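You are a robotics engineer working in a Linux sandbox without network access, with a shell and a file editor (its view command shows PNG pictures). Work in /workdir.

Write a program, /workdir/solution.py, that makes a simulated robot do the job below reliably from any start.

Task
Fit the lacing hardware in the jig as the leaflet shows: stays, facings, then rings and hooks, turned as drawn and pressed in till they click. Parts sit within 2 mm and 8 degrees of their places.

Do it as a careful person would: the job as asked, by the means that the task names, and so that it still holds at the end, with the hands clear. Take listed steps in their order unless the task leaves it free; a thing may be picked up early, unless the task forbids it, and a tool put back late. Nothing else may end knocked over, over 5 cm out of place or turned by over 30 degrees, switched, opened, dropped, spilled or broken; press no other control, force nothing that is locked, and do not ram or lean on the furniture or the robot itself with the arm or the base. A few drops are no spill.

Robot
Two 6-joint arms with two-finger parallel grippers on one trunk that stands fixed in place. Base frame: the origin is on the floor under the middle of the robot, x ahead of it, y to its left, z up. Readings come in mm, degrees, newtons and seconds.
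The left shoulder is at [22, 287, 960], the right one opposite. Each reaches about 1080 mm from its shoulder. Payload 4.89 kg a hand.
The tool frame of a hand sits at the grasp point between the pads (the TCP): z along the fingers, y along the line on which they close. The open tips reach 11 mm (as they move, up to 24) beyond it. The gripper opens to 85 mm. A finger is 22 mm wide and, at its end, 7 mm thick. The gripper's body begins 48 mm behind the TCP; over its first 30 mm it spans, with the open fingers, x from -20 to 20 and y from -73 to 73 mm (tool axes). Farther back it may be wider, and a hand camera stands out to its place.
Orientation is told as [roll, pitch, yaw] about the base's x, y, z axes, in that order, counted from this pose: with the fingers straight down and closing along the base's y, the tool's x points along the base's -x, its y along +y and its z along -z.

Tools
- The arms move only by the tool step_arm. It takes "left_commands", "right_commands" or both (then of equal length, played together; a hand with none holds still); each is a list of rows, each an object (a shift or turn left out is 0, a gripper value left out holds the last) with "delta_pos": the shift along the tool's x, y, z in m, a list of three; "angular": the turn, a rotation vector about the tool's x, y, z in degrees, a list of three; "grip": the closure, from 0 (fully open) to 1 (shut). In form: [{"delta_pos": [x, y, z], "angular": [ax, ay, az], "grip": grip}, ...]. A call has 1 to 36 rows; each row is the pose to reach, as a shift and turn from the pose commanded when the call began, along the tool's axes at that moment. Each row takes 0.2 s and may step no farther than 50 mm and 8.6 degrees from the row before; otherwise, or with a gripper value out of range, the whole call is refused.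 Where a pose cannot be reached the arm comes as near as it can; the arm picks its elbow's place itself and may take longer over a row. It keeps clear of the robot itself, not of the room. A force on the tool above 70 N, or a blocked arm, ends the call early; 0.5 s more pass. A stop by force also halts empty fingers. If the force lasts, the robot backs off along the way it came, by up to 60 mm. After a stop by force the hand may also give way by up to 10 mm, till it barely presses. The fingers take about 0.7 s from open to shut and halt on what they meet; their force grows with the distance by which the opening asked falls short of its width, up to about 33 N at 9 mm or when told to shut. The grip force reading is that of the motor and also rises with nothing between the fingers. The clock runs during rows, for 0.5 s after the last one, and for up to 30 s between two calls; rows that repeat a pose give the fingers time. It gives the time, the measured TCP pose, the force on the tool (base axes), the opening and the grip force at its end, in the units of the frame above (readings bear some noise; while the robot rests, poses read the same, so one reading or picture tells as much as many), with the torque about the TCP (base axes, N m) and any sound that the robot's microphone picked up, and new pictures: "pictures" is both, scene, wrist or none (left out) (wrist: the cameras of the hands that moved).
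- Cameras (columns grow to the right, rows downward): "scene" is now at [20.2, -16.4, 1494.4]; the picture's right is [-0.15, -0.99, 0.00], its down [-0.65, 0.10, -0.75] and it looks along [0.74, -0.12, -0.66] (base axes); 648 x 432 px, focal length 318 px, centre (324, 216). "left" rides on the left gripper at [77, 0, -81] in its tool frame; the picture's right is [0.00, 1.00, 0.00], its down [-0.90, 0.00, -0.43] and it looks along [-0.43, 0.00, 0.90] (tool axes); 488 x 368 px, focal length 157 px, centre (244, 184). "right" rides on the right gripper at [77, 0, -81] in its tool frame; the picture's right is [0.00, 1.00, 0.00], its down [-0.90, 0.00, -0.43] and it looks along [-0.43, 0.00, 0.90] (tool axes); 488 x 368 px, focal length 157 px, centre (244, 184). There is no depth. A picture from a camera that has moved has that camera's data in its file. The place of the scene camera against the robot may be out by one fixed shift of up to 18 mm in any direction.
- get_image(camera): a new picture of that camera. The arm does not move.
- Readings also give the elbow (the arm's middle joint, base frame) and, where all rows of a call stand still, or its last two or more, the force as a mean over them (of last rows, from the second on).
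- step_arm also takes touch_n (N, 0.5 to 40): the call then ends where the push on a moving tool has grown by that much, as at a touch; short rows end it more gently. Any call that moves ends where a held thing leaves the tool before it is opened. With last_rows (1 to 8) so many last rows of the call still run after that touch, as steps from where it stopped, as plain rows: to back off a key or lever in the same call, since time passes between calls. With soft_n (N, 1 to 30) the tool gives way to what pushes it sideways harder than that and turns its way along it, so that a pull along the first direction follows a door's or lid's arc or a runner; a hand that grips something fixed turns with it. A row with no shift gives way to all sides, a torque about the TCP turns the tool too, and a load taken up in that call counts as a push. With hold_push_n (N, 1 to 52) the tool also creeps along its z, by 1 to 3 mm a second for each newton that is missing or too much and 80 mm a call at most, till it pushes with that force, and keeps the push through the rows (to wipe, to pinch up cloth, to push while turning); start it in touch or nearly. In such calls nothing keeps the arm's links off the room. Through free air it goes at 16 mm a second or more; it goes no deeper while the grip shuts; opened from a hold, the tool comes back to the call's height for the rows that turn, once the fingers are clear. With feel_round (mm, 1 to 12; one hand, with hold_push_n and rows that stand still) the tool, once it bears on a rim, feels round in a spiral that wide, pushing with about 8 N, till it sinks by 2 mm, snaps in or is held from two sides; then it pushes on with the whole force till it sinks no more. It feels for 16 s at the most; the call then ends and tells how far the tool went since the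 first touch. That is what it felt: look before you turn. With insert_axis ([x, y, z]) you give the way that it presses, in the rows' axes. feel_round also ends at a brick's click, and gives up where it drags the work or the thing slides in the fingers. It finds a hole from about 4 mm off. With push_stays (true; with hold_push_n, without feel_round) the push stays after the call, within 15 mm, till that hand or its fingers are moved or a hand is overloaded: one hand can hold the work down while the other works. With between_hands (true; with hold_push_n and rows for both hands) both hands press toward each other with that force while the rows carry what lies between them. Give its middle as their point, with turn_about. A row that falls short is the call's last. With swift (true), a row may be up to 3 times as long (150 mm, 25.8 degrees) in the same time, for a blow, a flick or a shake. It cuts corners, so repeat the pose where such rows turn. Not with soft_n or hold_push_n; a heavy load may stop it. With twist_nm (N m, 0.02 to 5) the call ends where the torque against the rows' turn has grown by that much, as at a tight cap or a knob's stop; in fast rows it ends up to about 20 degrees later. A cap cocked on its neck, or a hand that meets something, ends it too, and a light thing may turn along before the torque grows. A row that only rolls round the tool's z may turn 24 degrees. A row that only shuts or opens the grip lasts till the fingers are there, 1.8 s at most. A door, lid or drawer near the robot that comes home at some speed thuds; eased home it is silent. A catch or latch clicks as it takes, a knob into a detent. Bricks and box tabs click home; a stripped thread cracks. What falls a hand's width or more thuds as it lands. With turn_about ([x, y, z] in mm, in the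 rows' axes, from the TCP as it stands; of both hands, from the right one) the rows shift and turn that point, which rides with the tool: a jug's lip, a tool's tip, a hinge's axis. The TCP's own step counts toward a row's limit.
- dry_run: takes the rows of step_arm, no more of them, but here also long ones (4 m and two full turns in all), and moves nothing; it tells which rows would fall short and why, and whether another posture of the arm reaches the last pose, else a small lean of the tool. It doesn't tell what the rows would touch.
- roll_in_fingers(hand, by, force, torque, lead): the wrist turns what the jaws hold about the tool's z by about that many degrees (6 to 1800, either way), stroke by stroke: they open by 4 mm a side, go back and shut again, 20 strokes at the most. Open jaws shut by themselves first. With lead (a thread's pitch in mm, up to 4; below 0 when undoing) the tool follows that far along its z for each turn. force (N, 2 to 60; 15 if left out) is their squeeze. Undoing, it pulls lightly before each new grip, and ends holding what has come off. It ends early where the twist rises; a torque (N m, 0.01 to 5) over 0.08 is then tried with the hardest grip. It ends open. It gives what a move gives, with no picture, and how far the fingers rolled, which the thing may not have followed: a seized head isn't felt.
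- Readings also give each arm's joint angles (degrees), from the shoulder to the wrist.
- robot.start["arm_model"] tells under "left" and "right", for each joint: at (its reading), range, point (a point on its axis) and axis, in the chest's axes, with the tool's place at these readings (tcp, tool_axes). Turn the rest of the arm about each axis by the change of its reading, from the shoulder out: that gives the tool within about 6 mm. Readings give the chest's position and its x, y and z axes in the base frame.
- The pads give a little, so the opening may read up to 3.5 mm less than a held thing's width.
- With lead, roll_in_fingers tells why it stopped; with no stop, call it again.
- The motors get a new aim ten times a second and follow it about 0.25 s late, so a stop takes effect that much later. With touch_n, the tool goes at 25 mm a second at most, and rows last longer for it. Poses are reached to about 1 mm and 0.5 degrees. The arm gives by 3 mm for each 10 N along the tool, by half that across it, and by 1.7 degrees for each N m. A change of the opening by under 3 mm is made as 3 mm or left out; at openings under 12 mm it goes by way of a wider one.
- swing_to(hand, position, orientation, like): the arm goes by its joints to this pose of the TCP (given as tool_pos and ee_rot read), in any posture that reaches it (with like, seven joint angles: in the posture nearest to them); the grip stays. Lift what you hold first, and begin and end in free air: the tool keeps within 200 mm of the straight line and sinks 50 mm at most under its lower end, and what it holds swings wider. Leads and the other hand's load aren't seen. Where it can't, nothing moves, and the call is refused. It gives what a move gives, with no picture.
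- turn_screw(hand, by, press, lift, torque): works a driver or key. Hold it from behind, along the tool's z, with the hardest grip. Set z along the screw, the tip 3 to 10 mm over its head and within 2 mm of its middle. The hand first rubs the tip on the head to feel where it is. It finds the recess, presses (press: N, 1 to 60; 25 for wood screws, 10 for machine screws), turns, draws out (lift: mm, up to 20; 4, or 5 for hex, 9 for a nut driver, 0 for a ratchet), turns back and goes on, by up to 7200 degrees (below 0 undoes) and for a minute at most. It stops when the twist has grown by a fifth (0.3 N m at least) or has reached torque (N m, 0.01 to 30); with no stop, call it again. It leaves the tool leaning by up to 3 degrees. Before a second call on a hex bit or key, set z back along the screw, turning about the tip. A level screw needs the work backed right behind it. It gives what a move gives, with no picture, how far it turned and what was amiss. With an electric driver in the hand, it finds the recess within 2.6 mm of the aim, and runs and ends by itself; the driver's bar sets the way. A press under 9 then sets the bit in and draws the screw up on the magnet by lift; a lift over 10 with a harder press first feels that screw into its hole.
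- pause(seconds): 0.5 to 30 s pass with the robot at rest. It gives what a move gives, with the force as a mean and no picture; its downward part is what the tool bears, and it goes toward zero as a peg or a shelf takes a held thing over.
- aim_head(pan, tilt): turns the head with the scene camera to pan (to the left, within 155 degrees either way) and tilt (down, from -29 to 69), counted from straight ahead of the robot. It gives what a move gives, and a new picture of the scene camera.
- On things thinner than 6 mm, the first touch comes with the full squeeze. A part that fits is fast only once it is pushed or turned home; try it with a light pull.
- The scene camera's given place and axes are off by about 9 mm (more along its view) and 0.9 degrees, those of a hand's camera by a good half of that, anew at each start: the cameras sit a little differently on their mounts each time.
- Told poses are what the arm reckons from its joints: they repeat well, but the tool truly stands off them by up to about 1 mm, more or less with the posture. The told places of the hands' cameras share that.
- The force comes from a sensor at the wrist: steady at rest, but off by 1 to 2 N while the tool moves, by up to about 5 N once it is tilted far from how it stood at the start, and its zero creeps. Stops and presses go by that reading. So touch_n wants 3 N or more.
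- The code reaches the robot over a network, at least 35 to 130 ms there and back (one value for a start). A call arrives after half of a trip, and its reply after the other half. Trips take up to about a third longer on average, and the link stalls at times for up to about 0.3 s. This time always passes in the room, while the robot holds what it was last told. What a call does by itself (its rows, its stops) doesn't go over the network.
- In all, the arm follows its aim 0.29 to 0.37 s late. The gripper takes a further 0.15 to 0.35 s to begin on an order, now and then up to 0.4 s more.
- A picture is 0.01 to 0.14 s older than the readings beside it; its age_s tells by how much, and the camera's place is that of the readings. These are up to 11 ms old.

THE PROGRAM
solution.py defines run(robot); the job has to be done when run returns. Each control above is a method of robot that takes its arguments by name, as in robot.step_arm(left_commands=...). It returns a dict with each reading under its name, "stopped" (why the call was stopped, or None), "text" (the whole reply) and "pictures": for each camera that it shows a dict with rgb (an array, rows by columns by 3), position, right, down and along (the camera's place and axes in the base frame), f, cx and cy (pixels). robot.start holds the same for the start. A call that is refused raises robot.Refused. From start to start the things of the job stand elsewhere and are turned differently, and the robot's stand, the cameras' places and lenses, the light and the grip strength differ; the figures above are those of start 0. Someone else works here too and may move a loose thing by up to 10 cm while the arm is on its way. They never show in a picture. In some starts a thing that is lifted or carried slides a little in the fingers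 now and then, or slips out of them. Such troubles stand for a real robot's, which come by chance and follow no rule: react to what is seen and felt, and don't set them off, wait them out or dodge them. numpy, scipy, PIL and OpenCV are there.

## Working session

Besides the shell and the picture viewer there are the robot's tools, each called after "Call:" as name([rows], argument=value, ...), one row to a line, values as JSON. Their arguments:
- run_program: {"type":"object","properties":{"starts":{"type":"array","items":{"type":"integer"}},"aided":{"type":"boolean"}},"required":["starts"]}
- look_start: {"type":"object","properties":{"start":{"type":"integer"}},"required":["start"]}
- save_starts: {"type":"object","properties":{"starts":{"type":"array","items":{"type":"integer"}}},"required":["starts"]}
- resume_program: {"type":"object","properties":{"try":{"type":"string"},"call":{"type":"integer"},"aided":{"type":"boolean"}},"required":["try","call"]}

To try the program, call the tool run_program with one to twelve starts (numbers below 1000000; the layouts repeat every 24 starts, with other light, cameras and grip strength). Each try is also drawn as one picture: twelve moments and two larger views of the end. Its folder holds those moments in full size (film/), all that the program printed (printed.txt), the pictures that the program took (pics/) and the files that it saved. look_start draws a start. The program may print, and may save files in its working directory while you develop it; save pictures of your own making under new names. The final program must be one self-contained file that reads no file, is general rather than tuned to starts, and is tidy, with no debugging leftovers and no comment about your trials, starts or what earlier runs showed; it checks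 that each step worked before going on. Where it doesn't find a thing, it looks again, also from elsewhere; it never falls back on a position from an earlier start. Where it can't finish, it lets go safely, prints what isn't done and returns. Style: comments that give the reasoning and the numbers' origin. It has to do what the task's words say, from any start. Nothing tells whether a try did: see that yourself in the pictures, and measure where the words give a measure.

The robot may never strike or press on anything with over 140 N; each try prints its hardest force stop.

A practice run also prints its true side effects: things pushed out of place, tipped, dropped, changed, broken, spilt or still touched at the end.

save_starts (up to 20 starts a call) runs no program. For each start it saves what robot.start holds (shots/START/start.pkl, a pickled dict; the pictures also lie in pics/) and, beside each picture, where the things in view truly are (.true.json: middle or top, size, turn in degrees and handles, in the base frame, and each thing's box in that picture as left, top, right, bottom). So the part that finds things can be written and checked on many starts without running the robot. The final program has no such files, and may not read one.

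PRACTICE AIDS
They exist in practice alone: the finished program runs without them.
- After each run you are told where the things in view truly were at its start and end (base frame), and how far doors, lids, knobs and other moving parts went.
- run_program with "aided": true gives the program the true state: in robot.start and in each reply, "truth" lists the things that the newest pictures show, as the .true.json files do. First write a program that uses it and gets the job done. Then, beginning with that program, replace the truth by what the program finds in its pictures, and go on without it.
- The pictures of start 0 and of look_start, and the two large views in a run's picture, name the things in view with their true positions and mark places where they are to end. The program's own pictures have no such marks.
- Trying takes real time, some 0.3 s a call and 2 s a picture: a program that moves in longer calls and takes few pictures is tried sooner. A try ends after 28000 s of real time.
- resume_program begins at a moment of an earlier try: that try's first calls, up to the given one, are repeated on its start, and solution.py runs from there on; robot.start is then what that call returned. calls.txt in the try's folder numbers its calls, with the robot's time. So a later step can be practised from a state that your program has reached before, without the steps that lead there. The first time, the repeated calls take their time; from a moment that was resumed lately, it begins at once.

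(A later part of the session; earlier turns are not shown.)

```bash
cd /workdir && ls && wc -l src/* && cat mk.sh
```

```text
ba0.py
ba1.py
exp_collect.py
exp_ins.py
exp_strip.py
geo.py
lib0.py
lib1.py
mk.sh
off.py
pe.py
pe0.py
pe1.py
pe2.py
pe3.py
pe4.py
pics
pl.py
runs
shots
solution.py
src
start0
sv.py
t4.py
t7.py
t9.py
tmp
view.py
  319 src/a_base.py
  238 src/b_hand.py
  214 src/c_parts.py
  104 src/d_find.py
   50 src/dev.py
  151 src/e_plan.py
   39 src/y_job0.py
 1115 total
#!/bin/bash
# usage: mk.sh exp.py  -> solution.py (dev build)
cd /workdir; cat src/[a-y]_*.py src/dev.py "$@" > solution.py; python3 -c "import ast;ast.parse(open('solution.py').read())"
```

```bash
cd /workdir && cat src/a_base.py
```

```text
import itertools

import cv2
import numpy as np
from scipy.optimize import least_squares
from scipy.spatial import cKDTree
from scipy.spatial.transform import Rotation

X, Y, Z = np.eye(3)
inv, norm = np.linalg.inv, np.linalg.norm


class Trouble(Exception):
    """A step did not work out; whoever catches this looks again or gives up."""


# ------------------------------------------------------------------ rigid motions
# Poses are 4 x 4 matrices in mm. All helpers take stacks of them as well.

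def rigid(axes=np.eye(3), place=(0, 0, 0)):
    axes, place = np.asarray(axes), np.asarray(place)
    pose = np.zeros(np.broadcast_shapes(axes.shape[:-2], place.shape[:-1]) + (4, 4))
    pose[..., :3, :3], pose[..., :3, 3], pose[..., 3, 3] = axes, place, 1
    return pose


def shift(by):
    return rigid(place=by)


def turn(vector):
    """The turn by a rotation vector in degrees."""
    vector = np.asarray(vector, float)
    axes = Rotation.from_rotvec(vector.reshape(-1, 3), degrees=True).as_matrix()
    return rigid(axes.reshape(vector.shape + (3,)))


def twist(six):
    """A turn (degrees) and a shift (mm) as one pose."""
    return shift(six[..., 3:]) @ turn(six[..., :3])


def turn_of(pose):
    return Rotation.from_matrix(pose[..., :3, :3]).as_rotvec(degrees=True)


def carry(pose, points):
    return points @ np.swapaxes(pose[..., :3, :3], -1, -2) + (
        pose[..., None, :3, 3] if np.ndim(points) > 1 else pose[..., :3, 3])


def unit(v):
    return v / np.maximum(norm(v, axis=-1, keepdims=True), 1e-9)


def dot(a, b):
    return (a * b).sum(-1)


def angle(a, b):
    return np.degrees(np.arccos(np.clip(dot(unit(a), unit(b)), -1, 1)))


def heading(degrees):
    a = np.radians(degrees)
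    return np.stack([np.cos(a), np.sin(a), 0 * a], -1)


def bearing(way):
    return np.degrees(np.arctan2(way[..., 1], way[..., 0]))


def first(items):
    return items[0]


def grid(*axes):
    return np.array(list(itertools.product(*axes)), float)


def box_gap(points, boxes):
    """Distance (never overrated) from points to the nearest box; below 0 inside."""
    gap = np.full(points.shape[:-1], np.inf)
    for low, high in boxes:
        gap = np.minimum(gap, np.maximum(low - points, points - high).max(-1))
    return gap


# ------------------------------------------------------------------ the work board
# Board frame: origin on the bench under the middle of the jig, y toward TOE, z up.
# The sizes were measured on the board itself, by triangulation and by touch.

BOARD_TOP, RACK_TOP, TRAY_TOP, JIG_FLOOR, JIG_RIM = 8, 16, 19, 24, 28
BENCH_EDGE = -133
WHITE, WOOD, CREAM = (225, 225, 225), (185, 150, 105), (220, 220, 208)
STEEL, SLATE, LEATHER = (215, 215, 218), (80, 85, 90), (160, 95, 70)
FIXTURES = [  # x from, to; y from, to; top; colour
    (BENCH_EDGE, 600, -900, 900, 0, WHITE),
    (-100, 100, -305, 355, BOARD_TOP, WOOD),
    (-80, 80, -123, 123, 13, WOOD),
    (-93, 93, -291, -145, TRAY_TOP, CREAM),
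    (-72, 72, -115, 115, JIG_FLOOR, STEEL),
    (-72, 72, 60, 115, JIG_RIM, SLATE),
    (-72, 72, -115, -53, JIG_RIM, SLATE),
] + [(-100, 100, y - 4, y + 4, RACK_TOP, WOOD) for y in (169, 239, 307)]
# The rest of the bench belongs to other work: a boot, a counter and machines behind the
# board, more boots on the right, the leaflet's stand on the left. The arms stay out of it.
OTHER_WORK = [(176, 600, -180, 150, 160), (198, 600, -900, 900, 4), (203, 600, -900, 900, 75),
              (300, 600, -900, 900, 330), (-10, 600, -900, -520, 160), (-100, 600, 378, 900, 270)]
SOLIDS, KEEP_OUT = (np.array([[(b[0], b[2], -50), (b[1], b[3], b[4])] for b in boxes], float)
                    for boxes in (FIXTURES, OTHER_WORK))

HOLE_RIM = 3.9  # all holes are 4 to 5 mm wide, so this far out lies their bright rim
TRAY_HOLES = grid(-72 + 45 * np.arange(4), -165 - 36 * np.arange(4), [TRAY_TOP])
# A row has eight holes at 24 mm from TOE on, and bends outward toward the collar.
ROW_Y, ROW_BEND, ROW_X = 84 - 24 * np.arange(8), np.array([0, 0, 0, 0, .2, 1.5, 4.2, 8.25]), 31
RACK_Y = 242
STRIP_OUTLINE = np.array([  # of a far strip, from the line of its first holes
    (-6, 102), (8, 102), (14, 96), (14, 60), (15.2, 36), (16.6, 12), (18.5, -12), (23, -36), (35, -95),
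    (29, -104), (8, -104), (1, -96), (-9, -36), (-12.3, 0), (-12.3, 96)])
STRIPS = {"stay": dict(thick=2, rack_x=23, seat=JIG_FLOOR, colour=WHITE),
          "facing": dict(thick=3, rack_x=72, seat=JIG_FLOOR + 2, colour=LEATHER)}


def row_holes(side):
    """A strip's holes in its own frame; side is -1 for the near row, 1 for the far."""
    return np.stack([side * ROW_BEND, ROW_Y, 0 * ROW_Y], -1)


def jig_holes(side, height):
    return row_holes(side) + (side * ROW_X, 0, height)


# ------------------------------------------------------------------ the arm's build

DOWN = rigid(np.diag([-1., 1., -1.]))  # fingers down, as the readings count from it
CAMERA = rigid([[0, -.9026, -.4305], [1, 0, 0], [0, -.4305, .9026]], (77, 0, -81))
# Lengths from robot.start["arm_model"], for the left arm; the right is its mirror image.
SHOULDER, SIDESTEP, UPPER_ARM, FOREARM, WRIST, TOOL = (60, 420, 960), 134, 425, 392, 100, 242


def tip_reach(width):
    """How far the fingertips stand beyond the TCP: they swing on 57.5 mm links."""
    return 11 + np.sqrt(57.5 ** 2 - (width / 2 - 5.5) ** 2) - 44


def finger_boxes(width):
    """Both pads (22 x 7 mm) and the fingers behind them (16 x 13 mm), in the tool frame."""
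    end, near = tip_reach(width), width / 2
    boxes = np.array([[(-11, near, end - 38), (11, near + 7, end)],
                      [(-8, near, end - 45), (8, near + 13, end - 6)]])
    return np.concatenate([boxes, np.sort(boxes * (1, -1, 1), axis=1)])


def finger_points(width):
    return np.concatenate([
        grid(np.linspace(low[0], high[0], 5), (low[1], high[1]), high[2] - np.array([0, 4, 9, 16, 25]))
        for low, high in finger_boxes(width)])


def hand_balls(width):
    """Knuckles, body, cable box, camera and wrist as balls: x, y, z, radius."""
    knuckles = [(0, s * y, z, r) for s in (-1, 1)
                for y, z, r in ((width / 2 + 14, tip_reach(width) - 52, 17), (48, -55, 24))]
    return np.array(knuckles + [(0, 0, -75, 36), (0, 0, -110, 42), (0, 0, -160, 46), (0, 0, -205, 52),
                                (0, 0, -TOOL, 62), (-42, 0, -95, 28), (82, 0, -92, 30)])


def wrist_frame(mirror, place, along):
    """The arm's plane and the axis of the last joint but one, for a TCP and its z."""
    along = along * mirror
    centre = place * mirror - TOOL * along - SHOULDER
    radius = np.maximum(np.hypot(centre[..., 0], centre[..., 1]), SIDESTEP)
    outward = heading(np.degrees(np.arctan2(centre[..., 1], centre[..., 0]) + np.arcsin(SIDESTEP / radius)))
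    across = np.cross(Z, outward)
    return centre, outward, across, unit(np.cross(along, across)), along


def posture(mirror, pose):
    """For poses in the base frame: the arm's stretch (mm) and its last three joints."""
    centre, outward, across, link, along = wrist_frame(mirror, pose[..., :3, 3], pose[..., :3, 2])
    end = centre - WRIST * link
    out, up = dot(end, outward), end[..., 2]
    stretch = np.hypot(out, up)
    elbow = np.arccos(np.clip((stretch ** 2 - UPPER_ARM ** 2 - FOREARM ** 2) / (2 * UPPER_ARM * FOREARM), -1, 1))
    lift = np.arctan2(out, up) - np.arctan2(FOREARM * np.sin(elbow), UPPER_ARM + FOREARM * np.cos(elbow))
    bend = np.degrees(lift + elbow + np.arctan2(link[..., 2], dot(link, outward)))
    x = pose[..., :3, 0] * mirror
    roll = np.degrees(np.arctan2(dot(x, np.cross(along, link)), -dot(x, link)))
    return stretch, bend, angle(-along, across), roll


def rolled_pose(mirror, place, along, roll):
    """The pose at a TCP and its z in which the last joint reads roll."""
    link, z = wrist_frame(mirror, place, along)[3:]
    roll = np.radians(roll)[..., None]
    x = (np.cross(z, link) * np.sin(roll) - link * np.cos(roll)) * mirror
    return rigid(np.stack([x, np.cross(along, x), along], -1), place)


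# ------------------------------------------------------------------ pictures

class View:
    """A picture with the pose of its camera (right, down, along) in the board frame."""

    CLEAR_ROWS = 196  # the fingers never reach higher in a hand camera's picture

    def __init__(self, picture, pose, tool=None):
        self.rgb = np.asarray(picture["rgb"], np.uint8)
        self.pose, self.tool, self.f = pose, tool, picture["f"]
        # OpenCV counts from the middle of the first pixel, the cameras from its corner.
        self.centre = np.array([picture["cx"], picture["cy"]]) - .5

    @property
    def eye(self):
        return self.pose[:3, 3]

    def pixels(self, points):
        local = (points - self.eye) @ self.pose[:3, :3]
        return self.centre + self.f * local[..., :2] / np.maximum(local[..., 2:], 1e-3)

    def shows(self, points, border=3, anywhere=False):
        u, v = np.moveaxis(self.pixels(points), -1, 0)
        rows = self.rgb.shape[0] if anywhere or self.tool is None else self.CLEAR_ROWS
        return (u > border) & (u < self.rgb.shape[1] - border) & (v > border) & (v < rows - border)

    def sample(self, points, image=None):
        return lookup(self.rgb.astype(np.float32) if image is None else image, self.pixels(points))


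def lookup(image, pixels):
    """Values of an image between its pixels."""
    flat = pixels.reshape(-1, 2).astype(np.float32)
    padded = np.concatenate([flat, np.zeros((-len(flat) % 1024, 2), np.float32)]).reshape(-1, 1024, 2)
    values = cv2.remap(image, padded, None, cv2.INTER_LINEAR, borderMode=cv2.BORDER_REPLICATE)
    return values.reshape((-1,) + image.shape[2:])[:len(flat)].reshape(pixels.shape[:-1] + image.shape[2:])


def plane(xs, ys, height):
    return np.stack(np.broadcast_arrays(xs[:, None], ys[None, :], height), -1).astype(float)


def match_board(view, span, yaws):
    """Where in a view the board lies, by its colours: the correlation and its pose."""
    cell = 4

    def pattern(rgb):  # brightness and warmth, less what changes slowly with the light
        both = np.dstack([rgb.mean(2), 2 * (rgb[..., 0] - rgb[..., 2])]).astype(np.float32)
        return cv2.GaussianBlur(both, (0, 0), 1) - cv2.GaussianBlur(both, (0, 0), 6)

    xs, ys = np.arange(-120, 121, cell), np.arange(-320, 371, cell)
    drawn = np.zeros((len(xs), len(ys), 3), np.float32)
    for x0, x1, y0, y1, _, colour in FIXTURES:
        drawn[np.ix_((xs > x0) & (xs < x1), (ys > y0) & (ys < y1))] = colour
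    shapes = [(s["rack_x"], RACK_Y, s["colour"]) for s in STRIPS.values()] + [(ROW_X, 0, STEEL)]
    for (x, y, colour), side in itertools.product(shapes, (-1, 1)):
        corners = ((STRIP_OUTLINE + (x, y)) * (side, 1) - (xs[0], ys[0])) / cell
        cv2.fillPoly(drawn, [np.rint(corners[:, ::-1]).astype(np.int32)], colour)
    steps = np.arange(-span, span + 1, cell)
    wide = plane(np.arange(xs[0] - span, xs[-1] + span + 1, cell),
                 np.arange(ys[0] - span, ys[-1] + span + 1, cell), TRAY_TOP)
    best = -1, None
    for yaw in yaws:
        points = carry(turn(Z * yaw), wide)
        seen = pattern(view.sample(points)) * view.shows(points)[..., None]
        fit = cv2.matchTemplate(seen, pattern(drawn), cv2.TM_CCORR_NORMED)
        i, j = np.unravel_index(fit.argmax(), fit.shape)
        if fit[i, j] > best[0]:
            best = fit[i, j], turn(Z * yaw) @ shift((steps[i], steps[j], 0))
    return best


def darkness(seen, cell):
    """How much darker each spot of a top view is than all of the ring round it."""
    soft = cv2.GaussianBlur(seen, (0, 0), .5 / cell)
    steps = np.rint(heading(np.arange(0, 360, 30))[:, :2] * HOLE_RIM / cell).astype(int)
    around = np.min([np.roll(soft, step, (0, 1)) for step in steps], 0)
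    return 1 - (soft + 1) / (around + 1), around


def find_holes(view, holes, reach, anywhere=False):
    """Looks for each hole within reach (mm) of its place; gives indices and pixels."""
    cell = .25
    steps = np.arange(-reach - 5, reach + 5.01, cell)
    patch, grey = plane(steps, steps, 0), view.rgb.astype(np.float32).mean(2)
    usable = (view.shows(holes, 6, anywhere) & (angle(view.eye - holes, Z) < 64)
              & (norm(holes - view.eye, axis=1) < 260))
    found, pixels = [], []
    for k in np.flatnonzero(usable):
        seen = view.sample(holes[k] + patch, grey)
        dark, around = darkness(seen, cell)
        peak = np.unravel_index((dark * (norm(patch, axis=-1) <= reach)).argmax(), dark.shape)
        if dark[peak] < .25:
            continue
        middle = patch[peak]
        for _ in range(3):
            weight = np.clip((1 - seen / around[peak]) / dark[peak] * 1.6 - .3, 0, 1)
            weight *= norm(patch - middle, axis=-1) < HOLE_RIM - .3
            middle = (patch * weight[..., None]).sum((0, 1)) / weight.sum()
        if 7 < weight.sum() * cell ** 2 < 30:
            found.append(k)
            pixels.append(view.pixels(holes[k] + middle))
    return np.array(found, int), np.reshape(pixels, (-1, 2))


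def fit_holes(views, pose, holes, doubt, reach=3, anywhere=False):
    """Moves a thing with holes, within its doubt (3 turns, 3 shifts), to where views show it.

    Gives the pose and the number of sightings that agree with it to 0.6 pixels.
    """
    def misses(x):
        places = carry(pose @ twist(x), holes)
        return np.concatenate([view.pixels(places[k]) - pixels for view, (k, pixels) in zip(views, found)])

    x = np.zeros(6)
    for reach, scale in ((reach, 1), (2, .2)):
        found = [find_holes(view, carry(pose @ twist(x), holes), reach, anywhere) for view in views]
        x = least_squares(lambda x: np.r_[misses(x).ravel(), .15 * x / doubt], x, loss="soft_l1", f_scale=scale).x
    return pose @ twist(x), int((norm(misses(x), axis=1) < .6).sum())
```

```bash
cd /workdir && cat src/b_hand.py
```

```text
# ------------------------------------------------------------------ moving and looking

FREE = 25  # gap in transit: more than the tallest loose part (21 mm) can take up


class Hand:
    """One arm. Its methods take and give poses in the board frame."""

    def __init__(self, job, name):
        self.job, self.name = job, name
        self.mirror = np.array([1, 1 if name == "left" else -1, 1])
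        self.board = rigid()  # the board in the base frame, as this arm reckons it
        self.mount = CAMERA
        self.aim = self.home = self.reading  # rows count from the commanded pose
        self.opening = 85

    def read(self, what):
        return self.job.reply[f"{self.name}_{what}"]

    @property
    def reading(self):
        roll, pitch, yaw = self.read("ee_rot")
        return shift(self.read("tool_pos")) @ turn(Z * yaw) @ turn(Y * pitch) @ turn(X * roll) @ DOWN

    @property
    def pose(self):
        return inv(self.board) @ self.aim

    @property
    def measured(self):
        return inv(self.board) @ self.reading

    def outward(self, point):
        """The compass angle from this arm's shoulder to a point."""
        way = point - carry(inv(self.board), SHOULDER * self.mirror)
        return np.degrees(np.arctan2(way[1], way[0]))

    def reaches(self, poses, slack=0):
        """Keeps off the stretched elbow (817 mm), the straight wrist and the joints' stops."""
        stretch, bend, swing, roll = posture(self.mirror, self.board @ poses)
        return ((stretch < 803 + slack) & (stretch > 250) & (bend > -50) & (bend < 255)
                & (abs(swing - 90) < 65 + slack) & (abs(roll) < 168 + slack / 3))

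    def spare(self, poses, width, margin=FREE, fingers=True, solids=SOLIDS):
        """By how much the hand and wrist miss the fixtures beyond a margin, and other work beyond 8 mm."""
        balls = hand_balls(width)
        if fingers:
            balls = np.vstack([balls, [(x, s * (width / 2 + 4), tip_reach(width) - z, 6)
                                       for x in (-7, 7) for s in (-1, 1) for z in (5, 20)]])
        base = self.board @ poses
        centre, _, across, link, _ = wrist_frame(self.mirror, base[..., :3, 3], base[..., :3, 2])
        # Beyond the hand come the wrist's first joint and the forearm's end, each 65 mm in radius.
        joints = np.stack([centre - WRIST * link - aside * across for aside in (0, SIDESTEP)], -2)
        centres = np.concatenate([carry(poses, balls[:, :3]),
                                  carry(inv(self.board), (joints + SHOULDER) * self.mirror)], -2)
        gaps = np.minimum(box_gap(centres, solids) - margin, box_gap(centres, KEEP_OUT) - 8)
        return (gaps - np.r_[balls[:, 3], 65, 65]).min(-1)

    def line(self, start, end, stride=45):
        """Poses from start (left out) to end, no farther apart than a row may step."""
        start, end = self.board @ start, self.board @ end
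        way, turning = end[:3, 3] - start[:3, 3], turn_of(inv(start) @ end)
        first, last = posture(self.mirror, np.array([start, end]))[3]
        count = int(max(norm(way) / stride, norm(turning) / 8)) + 1
        while True:
            part = np.arange(1, count + 1)[:, None] / count
            if norm(turning) < 30 and abs(last - first) < 90:
                poses = shift(part * way) @ start @ turn(part * turning)
            else:  # the last joint cannot wrap round, so a wide turn follows its angle
                along = unit(start[:3, 2] * (1 - part) + end[:3, 2] * part)
                poses = rolled_pose(self.mirror, start[:3, 3] + part * way, along,
                                    first + part[:, 0] * (last - first))
            steps = inv(np.concatenate([[start], poses[:-1]])) @ poses
            if norm(turn_of(steps), axis=1).max() < 8.4:
                return list(inv(self.board) @ poses)
            count += 1

    def play(self, poses, **options):
        """Runs through poses; tells whether the call was ended early by a touch."""
        for first in range(0, len(poses), 36):
            aims = self.board @ np.array(poses[first:first + 36])
            steps = inv(self.aim) @ aims
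            rows = [{"delta_pos": list(step[:3, 3] / 1000), "angular": list(turn_of(step)),
                     "grip": 1 - self.opening / 85} for step in steps]
            last = first + 36 >= len(poses)
            given = {key: value for key, value in options.items() if last or key != "pictures"}
            self.job.reply = self.job.robot.step_arm(**{self.name + "_commands": rows}, **given)
            if "left the tool" in (self.job.reply["stopped"] or ""):
                self.aim = self.reading
                raise Trouble(f"something slipped out of the {self.name} hand")
            if self.job.reply["stopped"] or "hold_push_n" in options:
                self.aim = self.reading
                self.aim[:3, :3] = aims[norm(aims[:, :3, 3] - self.aim[:3, 3], axis=1).argmin(), :3, :3]
                if "touch_n" in options or "hold_push_n" in options:
                    return True
                raise Trouble(f"the {self.name} arm was stopped: {self.job.reply['stopped']}")
            self.aim = aims[-1]
            miss = inv(self.aim) @ self.reading
            if norm(miss[:3, 3]) > 5 or norm(turn_of(miss)) > 3:
                self.aim = self.reading
                raise Trouble(f"the {self.name} arm fell short of a pose")
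            if norm(self.read("force")) < 4:
                # The arm lands within 0.5 mm of its aim, by chance. A share of each
                # miss keeps our record of the aim from drifting, without chasing that.
                self.aim = self.aim @ twist(.3 * np.r_[turn_of(miss), miss[:3, 3]])
        return False

    def move(self, *stations, stride=45, rest=0, **options):
        """Straight lines through the stations; rest rows let the arm settle."""
        poses = [self.pose]
        for station in stations:
            poses += self.line(poses[-1], station, stride)
        return self.play(poses[1:] + poses[-1:] * rest, **options)

    def route(self, end, load=0):
        """The lowest way to a pose that keeps clear; load is how far a held thing hangs out."""
        start = self.pose
        for height in min(start[2, 3], end[2, 3]) + np.array([0, 15, 30, 50, 80, 120, 170, 230, 300]):
            over = [shift(Z * max(height - pose[2, 3], 0)) @ pose for pose in (start, end)]
            poses = np.array([over[0]] + self.line(*over, stride=15))
            if self.spare(poses, self.opening, FREE + load).min() > -2 and self.reaches(poses, 12).all():
                return [over[0]] * int(height > start[2, 3]) + [over[1]] * int(height > end[2, 3]) + [end]
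        return None

    def travel(self, end, load=0, **options):
        self.job.make_way_for(self)
        stations = self.route(end, load)
        if stations is None:  # far out there is no height to spare: go by way of a nearer pose
            between = shift(-120 * heading(self.outward(end[:3, 3])) + 60 * Z) @ self.pose
            self.move(*self.route(between, load) or [])
            stations = self.route(end, load)
        if stations is None:
            raise Trouble(f"the {self.name} arm finds no clear way")
        self.move(*stations, **options)

    def creep(self, end, stride=1, touch=4):
        """A slow move that ends at a touch. It also lands more truly than a fast one."""
        return self.move(end, stride=stride, rest=1, touch_n=touch)

    def grip(self, width, **options):
        """Opens or shuts the fingers where they are; gives the opening that they reach."""
        self.opening = width
        self.play([self.pose], **options)
        return self.read("width")

    def view(self):
        """The picture that came with the last reply."""
        return View(self.job.reply["pictures"][self.name], self.measured @ self.mount, self.measured)

    def look(self, pose=None, load=0):
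        if pose is None:
            self.play([self.pose], pictures="wrist")
        else:
            self.travel(pose, load, rest=2, pictures="wrist")
        return self.view()

    def lookouts(self, target, distance, spots):
        """Free poses from which the camera has the target in sight at one of the spots."""
        out = self.outward(target)
        leans = [(0, 0)] + [(lean, side) for lean in (18, 35) for side in (0, -55, 55, -110, 110)] + [(50, 0)]
        tools = np.array([turn(-lean * heading(out + side + 90)) @ turn(Z * (out + spin)) @ DOWN
                          for lean, side in leans for spin in (0, -45, 45, -90, 90, -135, 135)])
        cameras = tools @ self.mount
        rays = carry(rigid(cameras[:, :3, :3]), unit(np.array(spots, float)))
        reach = distance * np.array([1, 1.2, 1.45, 1.75])[:, None, None, None]
        eyes = target - reach * rays
        poses = (shift(eyes - cameras[:, None, :3, 3]) @ tools[:, None]).reshape(-1, 4, 4)
        eyes = eyes.reshape(-1, 3)
        good = self.reaches(poses) & (angle(eyes - target, Z) < 56)
        poses, eyes = poses[good], eyes[good]
        sight = target + unit(eyes - target)[:, None] * np.arange(4, 64, 4)[:, None]
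        good = (self.spare(poses, self.opening) > 0) & (box_gap(sight, SOLIDS).min(1) > 2)
        return poses[good], eyes[good]

    def effort(self, poses):
        """About how many rows it takes to get to each pose."""
        roll = posture(self.mirror, self.board @ poses)[3] - posture(self.mirror, self.aim)[3]
        turning = np.hypot(roll, angle(poses[..., :3, 2], self.pose[:3, 2]))
        return np.maximum(turning / 8, norm(poses[..., :3, 3] - self.pose[:3, 3], axis=-1) / 45)

    def overhead(self, target, distance):
        """The handiest pose for a picture straight down on a point, and how awkward it is."""
        poses, eyes = self.lookouts(target, distance, [(0, -.45, 1)])
        costs = angle(eyes - target, Z) + norm(eyes - target, axis=1) / 3 + self.effort(poses)
        return (costs.min(), poses[costs.argmin()]) if len(poses) else (np.inf, None)

    def look_at(self, target, distance, others=()):
        """A close picture of a point, from as far as may be from the other views' sides."""
        spots = grid((-.8, -.4, 0, .4, .8), (-.6, -.25), [1])
        poses, eyes = self.lookouts(target, distance, spots)
        if not len(poses):
            raise Trouble(f"the {self.name} camera cannot get near")
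        apart = np.min([angle(eyes - target, view.eye - target) for view in others]
                       or [60 - angle(eyes - target, Z)], 0)
        worth = np.minimum(apart, 60) - 45 * norm(eyes - target, axis=1) / distance - 1.2 * self.effort(poses)
        return self.look(poses[worth.argmax()])

    def calibrate(self, target):
        """Finds the board and the camera's true seat, from holes seen with the wrist turned about."""
        holes = np.vstack([TRAY_HOLES, jig_holes(-1, JIG_FLOOR), jig_holes(1, JIG_FLOOR)])
        out, views = self.outward(target), []
        for lean, spin, distance in ((10, 0, 220), (10, 0, 140), (45, 0, 100), (35, 80, 110), (0, 80, 140),
                                     (0, -80, 140), (35, -80, 110)):
            poses, eyes = self.lookouts(target, distance, [(0, -.45, 1)])
            wish = turn(-lean * heading(out + 90)) @ turn(Z * (out + spin)) @ DOWN
            view = self.look(poses[(norm(turn_of(inv(wish) @ poses), axis=1)
                                    + norm(eyes - target, axis=1) / 5).argmin()])
            if not views:  # the head camera leaves the board 40 mm in doubt, more than a hole's pitch
                self.board = self.board @ match_board(view, 60, np.arange(-6, 7, 2))[1]
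            views.append((view, self.reading))
            for reach in (8, 3) if len(views) < 5 else (3,):
                count, scatter = self.fit_mount(views, holes, reach)
        if count < 50 or scatter > .5:
            raise Trouble(f"the {self.name} camera's pictures do not agree with the board")

    def fit_mount(self, views, holes, reach):
        def place(board, mount):
            for view, tool in views:
                view.pose = inv(board) @ tool @ mount

        def misses(x):
            place(board @ twist(x[:6]), CAMERA @ twist(x[6:]))
            seen = [(view.pixels(holes[k]) - pixels).ravel() for (view, _), (k, pixels) in zip(views, found)]
            return np.concatenate(seen)

        # The board lies level; the camera sits within about 6 mm and 0.6 degrees of its told place.
        doubt = np.array([.05, .05, 5, 30, 30, 10, .6, .6, .6, 6, 6, 6])
        board = shift(self.board[:3, 3]) @ turn(Z * turn_of(self.board)[2])
        place(self.board, self.mount)
        found = [find_holes(view, holes, reach) for view, _ in views]
        x = np.zeros(12)
        for scale in (2, .3):
            x = least_squares(lambda x: np.r_[misses(x), .2 * x / doubt], x, loss="soft_l1", f_scale=scale).x
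        self.board, self.mount = board @ twist(x[:6]), CAMERA @ twist(x[6:])
        left = abs(misses(x))
        return len(left) // 2, np.median(left) if len(left) else np.inf
```

```bash
cd /workdir && cat src/c_parts.py src/d_find.py
```

```text
# ------------------------------------------------------------------ rings and hooks
# Part frame: origin where the pin leaves the plate, z up when fitted, y toward the loop
# or the hook's back wall. The shapes were fitted to close pictures of the parts.

PIN = 9


def lump(half_width, y0, y1, z0, z1, radii, x=0):
    """Surface points and normals of a box with edges rounded by radii along x, y, z."""
    low, high, radii = np.array([x - half_width, y0, z0]), np.array([x + half_width, y1, z1]), np.array(radii)
    points = np.stack(np.meshgrid(*(np.linspace(a, b, int((b - a) / .25) + 2) for a, b in zip(low, high))), -1)
    points = points[((points == low) | (points == high)).any(-1)]
    core = np.clip(points, low + radii, high - radii)
    out = unit((points - core) / radii)
    return np.hstack([core + radii * out, unit(out / radii)])


def plate(half_width, nose, back):
    return [lump(half_width, nose, back, 0, 2.4, (4, 4, .2)), lump(half_width, nose + 4, back, 0, 2.4, (.4, .4, .4)),
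            lump(1.6, -1.6, 1.6, -PIN, 0, (1.6, 1.6, 4)), lump(1.6, -1.6, 1.6, -5, .5, (1.6, 1.6, .2))]


def hook(half_width, tongue, top):
    return plate(half_width, -8.1, 8.4) + [
        lump(tongue, 6, 8.4, 1, top, (.6, .6, .6)),  # back wall
        lump(tongue, -5, 8.4, top - 2.4, top, (.6, .6, .6)),  # tongue
        lump(2.9, -6.3, -.5, 1.2, 3.6, (2.9, 2.9, 1.2))]  # dome


def ring():
    bow = [(x, y, y) for x, y, _ in heading(np.linspace(0, 180, 36)) * 7.5 + 12.35 * Y]
    return plate(5.7, -7.3, 8.9) + [
        lump(5.5, 4, 10.3, 1, 7.4, (2, 2, 2)),  # barrel
        lump(4.7, -6.4, 3, 0, 4.7, (4.7, 4.7, 2.35))] + [  # dome, then the loop's wire
        lump(1, a - 1, b + 1, 3.1, 5.1, (1, 1, 1), x) for x, a, b in bow + [(-7.5, 8, 12.35), (7.5, 8, 12.35)]]


def strokes(image, spread, floor):
    """An image's edges as complex numbers of twice their angle, so that light on dark
    counts like dark on light. Their strength is taken against that of the edges nearby."""
    slope = cv2.Sobel(image, -1, 1, 0, scale=1 / 8) + 1j * cv2.Sobel(image, -1, 0, 1, scale=1 / 8)
    twice = (slope ** 2).sum(2)
    strength = np.sqrt(abs(twice))
    return twice / (strength + 1e-6) / (cv2.GaussianBlur(strength, (0, 0), spread) + floor)


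def pairs(field):
    return np.stack([field.real, field.imag], -1).astype(np.float32)


def yellow(rgb):
    return (rgb[..., 1] - rgb[..., 2]) / (rgb[..., 1] + 5)


def facing(along):
    """Frames whose z runs along the given directions."""
    right = unit(np.cross(along, (.01, .02, 1)))
    return np.stack([right, np.cross(unit(along), right), unit(along)], -1)


class Patch:
    """The piece of a view round a point, as a camera aimed at that point would see it."""

    CELL, HALF = .5, 80

    def __init__(self, view, point, neighbours=()):
        self.distance = norm(point - view.eye)
        self.camera = rigid(facing(point - view.eye), view.eye)
        steps = np.arange(-self.HALF, self.HALF + 1) * self.CELL
        points = carry(self.camera, plane(steps, steps, self.distance).swapaxes(0, 1))
        self.rgb = cv2.remap(view.rgb.astype(np.float32), view.pixels(points).astype(np.float32), None,
                             cv2.INTER_CUBIC, borderMode=cv2.BORDER_REPLICATE).clip(0, 255)
        light = np.log(cv2.GaussianBlur(self.rgb, (0, 0), .6) + 12)
        grey = light.mean(2, keepdims=True)
        # Colour weighs three times: shadows have none, so it tells a part from its shadow.
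        edges = strokes(np.dstack([grey, 1.5 * (light - grey)]), 3, .03)
        taken = np.zeros(edges.shape, np.uint8)  # edges that a known neighbour accounts for
        for other in neighbours:
            u, v = np.rint(self.pixels(carry(other.pose, other.shape.points))).clip(0, 2 * self.HALF).astype(int).T
            taken[v, u] = 1
        self.edges = pairs(edges * view.shows(points, 1, anywhere=True) * (1 - cv2.dilate(taken, None)))

    def pixels(self, points):
        local = (points - self.camera[:3, 3]) @ self.camera[:3, :3]
        return self.HALF + local[..., :2] / local[..., 2:] * self.distance / self.CELL


class Shape:
    """A kind of part: its surface, and its outlines from all sides."""

    SIDES, SPINS = 300, 30  # both about 12 degrees apart

    def __init__(self, name, lumps, sure, grips):
        self.name, self.sure, self.grips, cloud = name, sure, grips, np.vstack(lumps)
        cloud = cloud[np.unique(np.rint(cloud[:, :3] / .25), axis=0, return_index=True)[1]]
        self.points, self.normals = cloud[:, :3].astype(np.float32), cloud[:, 3:].astype(np.float32)
        self.low, self.high = self.points.min(0), self.points.max(0)
        self.sparse = self.points[np.unique(np.rint(self.points / 1.3), axis=0, return_index=True)[1]]
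        self.middle = (self.low + self.high) / 2
        self.half = int(norm(self.points - self.middle, axis=1).max()) + 2
        k = np.arange(self.SIDES) + .5  # a Fibonacci spiral spreads the sides evenly
        up = 1 - 2 * k / self.SIDES
        self.sides = facing(heading(137.508 * k) * np.sqrt(1 - up ** 2)[:, None] + up[:, None] * Z)
        self.outlines = None

    def draw(self, seen, distance):
        """Edges and depths of the part at a pose in a camera's frame, and where that drawing is centred."""
        # Each point fills its whole cell, which would fatten the part by 0.2 mm all round.
        points, normals = carry(seen, self.points - .2 * self.normals), self.normals @ seen[:3, :3].T
        order = np.flatnonzero(dot(points, normals) < .2 * distance)
        order = order[np.argsort(-points[order, 2])]
        points, middle, half = points[order], carry(seen, self.middle), 2 * self.half + 4
        corner = np.rint(middle[:2] / middle[2] * distance / Patch.CELL) - half
        u, v = (np.rint(points[:, :2] / points[:, 2:] * distance / Patch.CELL) - corner).clip(0, 2 * half).astype(int).T
        image = np.zeros((2 * half + 1, 2 * half + 1, 4), np.float32)
        image[v, u] = np.c_[normals[order], points[:, 2]]
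        solid = image[..., 3:] > 0
        depth = np.where(solid, image[..., 3:], middle[2] + 25).astype(np.float32)
        soft = cv2.GaussianBlur(np.dstack([.5 * image[..., :3], solid, depth / 25]).astype(np.float32), (0, 0), .8)
        return strokes(soft, 3, .12), cv2.erode(depth, np.ones((5, 5))), corner, solid[..., 0]

    def edges(self, pose, patch, count=300):
        """Points of the part that make edges in a patch, and the strokes that they should meet there."""
        seen = inv(patch.camera) @ pose
        field, depth, corner, _ = self.draw(seen, patch.distance)
        v, u = np.nonzero(abs(field) > .55)
        v, u = v[::len(v) // count + 1], u[::len(u) // count + 1]
        rays = np.c_[(np.c_[u, v] + corner) * Patch.CELL / patch.distance, np.ones(len(u))]
        weight = np.sqrt((abs(field) > .55).sum()) / len(u)
        return carry(inv(seen), rays * depth[v, u][:, None]), pairs(field[v, u]) * weight

    def colour(self, pose, patches):
        """How yellow the part is at a pose, and how light against its surroundings."""
        seen = [(lookup(patch.rgb, patch.pixels(carry(pose, self.sparse * .85))), np.percentile(patch.rgb, 80))
                for patch in patches]
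        return np.mean([(np.median(yellow(rgb)), np.median(rgb) / around) for rgb, around in seen], 0)

    def coarse(self, field):
        return cv2.GaussianBlur(field, (0, 0), 1.4)[::2, ::2]

    def guesses(self, patches, point, reach, count):
        """Poses within reach (mm) of a point whose outlines best meet the edges in all patches."""
        if self.outlines is None:
            drawn = [self.draw(shift(Z * 80) @ rigid(side.T) @ shift(-self.middle), 80)[0] for side in self.sides]
            self.outlines = unit(np.array([self.coarse(pairs(field))[2:-2, 2:-2].ravel() for field in drawn]))
        spins = np.arange(self.SPINS) * 360 / self.SPINS
        turns = (turn(spins[:, None] * Z)[:, None, :3, :3] @ self.sides.swapaxes(1, 2)).reshape(-1, 3, 3)
        steps = np.arange(-reach, reach + .1, 1.25)
        places = point + grid(steps, steps, steps)
        places = places[norm(places - point, axis=1) <= reach]
        tables, size, half = [], 2 * self.half + 1, self.half + reach
        for patch in patches:
            # Spin the picture instead of the outlines; one product then tries all sides at all shifts.
            table = np.empty((self.SPINS, self.SIDES, (2 * reach + 1) ** 2), np.float32)
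            for k, spin in enumerate(spins):
                warp = cv2.getRotationMatrix2D((Patch.HALF,) * 2, spin, 1)
                warp[:, 2] += 2 * half - Patch.HALF
                field = self.coarse(cv2.warpAffine(patch.edges, warp, (4 * half + 1,) * 2))
                field = pairs((field @ (1, 1j)) * np.exp(-2j * np.radians(spin)))
                windows = np.lib.stride_tricks.sliding_window_view(field, (size, size, 2))
                table[k] = self.outlines @ windows.reshape(-1, size * size * 2).T
            seen = patch.camera[:3, :3].T @ turns
            side = cKDTree(self.sides[:, :, 2]).query(seen[:, 2])[1]
            rest = seen @ self.sides[side]
            spin = np.rint(np.arctan2(rest[:, 1, 0], rest[:, 0, 0]) / 2 / np.pi * self.SPINS).astype(int) % self.SPINS
            spot = (patch.pixels(places) - Patch.HALF) @ (1, 1j) * Patch.CELL * np.exp(-1j * np.radians(spins))[:, None]
            u, v = np.moveaxis(np.rint(pairs(spot)).clip(-reach, reach).astype(int) + reach, -1, 0)
            tables.append((table[spin, side], spin, v * (2 * reach + 1) + u))
        hopeful = np.argsort(-sum(table.max(1) for table, _, _ in tables))[:1200]
        scores = sum(np.take_along_axis(table[hopeful], spot[spin[hopeful]], 1) for table, spin, spot in tables)
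        poses = (rigid(turns[hopeful], places[scores.argmax(1)]) @ shift(-self.middle))[np.argsort(-scores.max(1))]
        kept = []
        while len(poses) and len(kept) < count:
            kept.append(poses[0])
            poses = poses[norm(turn_of(inv(poses[0]) @ poses), axis=1) > 24]
        return kept

    def settle(self, patches, pose, doubts):
        """Moves a pose to where its edges meet the pictures' best; gives the score and the pose."""
        for doubt in doubts:
            edges = [self.edges(pose, patch) for patch in patches]
            pose = climb(lambda poses: agreement(patches, edges, poses), pose, self.middle,
                         doubt * np.array([4, 4, 4, .7, .7, .7]))
        return agreement(patches, [self.edges(pose, patch) for patch in patches], pose[None])[0], pose


def agreement(patches, edges, poses):
    return np.mean([(lookup(patch.edges, patch.pixels(carry(poses, points))) * wanted).sum((1, 2))
                    for patch, (points, wanted) in zip(patches, edges)], 0)


def climb(score, pose, middle, doubt, rounds=6, tries=60):
    """Seeks the best pose nearby: tries some at random, and draws the next ones like the best fifth."""
    chance, mean = np.random.default_rng(0), np.zeros(6)
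    for _ in range(rounds):
        steps = chance.normal(size=(tries // 2, 6)) * doubt
        steps = mean + np.vstack([steps, -steps])
        best = steps[np.argsort(-score(pose @ shift(middle) @ twist(steps) @ shift(-middle)))[:tries // 5]]
        doubt = .3 * doubt + .7 * np.sqrt(((best - mean) ** 2).mean(0))
        mean = best.mean(0)
    return pose @ shift(middle) @ twist(mean) @ shift(-middle)


# With each shape: the score that lies between those of real parts and of other busy spots,
# and its two sure grips, lengthwise and across: the axis, and the points that the pads touch.
RING = Shape("ring", ring(), 19, [(Y, [(0, -7.6, 1.2), (0, 21.1, 4.1)]), (X, [(-8.7, 10.5, 4.1), (8.7, 10.5, 4.1)])])
BLACK = Shape("black hook", hook(6.8, 4.7, 11.7), 17,
              [(Y, [(0, -8.3, 1.2), (0, 8.5, 1.2)]), (X, [(-7, 0, 1.2), (7, 4, 1.2)])])
SILVER = Shape("silver hook", hook(5.7, 3.3, 9.8), 13,
               [(Y, [(0, -8.3, 1.2), (0, 8.5, 1.2)]), (X, [(-6, 0, 1.2), (6, 4, 1.2)])])
# The leaflet: from TOE on, four rings, the black locking hook and three silver speed hooks.
ROW = [RING] * 4 + [BLACK] + [SILVER] * 3


class Part:
    def __init__(self, shape, pose):
        self.shape, self.pose, self.troubles = shape, pose, 0

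    @property
    def middle(self):
        return carry(self.pose, self.shape.middle)

    @property
    def points(self):
        return carry(self.pose, self.shape.sparse)

    @property
    def box(self):
        return np.array([self.points.min(0), self.points.max(0)])

    def hole(self, holes=TRAY_HOLES):
        """The hole that the part stands in, if any."""
        apart = norm(holes - self.pose[:3, 3], axis=1)
        return holes[apart.argmin()] if apart.min() < 2.5 and angle(self.pose[:3, 2], Z) < 12 else None

    def rests(self):
        """A real part lies neither deep in a fixture nor high in the air, but its pin may be in a hole."""
        pin = carry(self.pose, -6 * Z)
        in_hole = norm((HOLES - pin)[:, :2], axis=1).min() < 3.5
        return -2.5 < box_gap(self.points[self.shape.sparse[:, 2] > (0 if in_hole else -PIN)], SOLIDS).min() < 8


HOLES = np.vstack([TRAY_HOLES] + [jig_holes(side, JIG_FLOOR) for side in (-1, 1)])


def surface(points):
    """The height of the fixtures under each point."""
    inside = ((points[..., None, :2] > SOLIDS[:, 0, :2]) & (points[..., None, :2] < SOLIDS[:, 1, :2])).all(-1)
    return (inside * SOLIDS[:, 1, 2]).max(-1)


def clarity(view, points, border=6):
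    """From 0 to 1, how well a view shows points: from near by, and from above."""
    sight = view.eye - points
    return (view.shows(points, border) * np.clip((58 - angle(sight, Z)) / 25, 0, 1)
            * np.clip((260 - norm(sight, axis=-1)) / 140, 0, 1))


def busy_map(views, holes):
    """Spots over the bench, and how much the views show edges of mixed directions there.

    The fixtures' edges are straight and shadows are soft, so this singles out small parts.
    """
    spots = plane(np.arange(-140, 200, 2.), np.arange(-500, 370, 2.), 0)
    spots[..., 2] = surface(spots) + 6
    total, weight = 0, 1e-3
    for view in views:
        light = np.log(cv2.GaussianBlur(view.rgb.astype(np.float32), (0, 0), .7) + 12)
        twice = ((cv2.Sobel(light, -1, 1, 0) + 1j * cv2.Sobel(light, -1, 0, 1)) ** 2).mean(2)
        edges = pairs(twice / (abs(twice) + .16))
        for hole in holes[find_holes(view, holes, 2)[0]]:
            rim = view.pixels(hole + HOLE_RIM * heading(np.arange(0, 360, 30)))
            cv2.fillConvexPoly(edges, np.rint(rim).astype(np.int32), 0)
        busy = cv2.GaussianBlur(norm(edges, axis=2), (0, 0), 5) - norm(cv2.GaussianBlur(edges, (0, 0), 5), axis=2)
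        clear = clarity(view, spots)
        total, weight = total + clear * view.sample(spots, busy), weight + clear
    return spots, total / weight * (weight > .15)


def best_views(views, point, count):
    """The clearest views of a point, from different sides."""
    worth, chosen = np.array([clarity(view, point, 15) for view in views]), []
    while len(chosen) < count and worth.max() > .05:
        chosen.append(views[worth.argmax()])
        worth *= [min(angle(view.eye - point, chosen[-1].eye - point) / 35, 1) for view in views]
    return chosen


def recognise(views, point, others, reach, count):
    """The part near a point, if there is one, and its score's lead over other turns of it."""
    neighbours = [other for other in others if norm(other.middle - point) < 50]
    patches = [Patch(view, point, neighbours) for view in views]
    # Brass reads about 0.6 on this scale, wood 0.3 to 0.45, steel and the bench 0.
    brass = np.mean([(yellow(patch.rgb[55:-55, 55:-55]) > .5).mean() for patch in patches]) > .03
    for shapes in [[RING]] * int(brass) + [[SILVER, BLACK]]:
        found = []
        for shape in shapes:
            fits = [shape.settle(patches, pose, [1.5]) for pose in shape.guesses(patches, point, reach, count)]
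            fits = [shape.settle(patches, pose, [1, .5]) for _, pose in sorted(fits, key=first)[count // 2:]]
            fits = [(score, pose) for score, pose in fits if Part(shape, pose).rests()]
            if fits:
                score, pose = max(fits, key=first)
                rivals = [rival for rival, other in fits if norm(turn_of(inv(pose) @ other)) > 30]
                tint, light = shape.colour(pose, patches)
                LOG.append((shape.name, round(score, 1), round(tint, 2), round(light, 2)))
                if score > shape.sure and (tint > .35 if shape is RING else tint < .18):
                    # In trials on both hooks the right shape won by 0 % (silver) and 22 % (black) at least.
                    found.append((score / (1.1 if shape is BLACK else 1), score / max(rivals + [1]), Part(shape, pose)))
        if found:
            _, lead, part = max(found, key=first)
            hole = part.hole()
            if hole is not None:  # the hole leaves nothing open but the part's turn
                part.pose = shift(hole) @ turn(Z * bearing(part.pose[:3, 0]))
            return part, lead
    return None, 0
LOG = []
```

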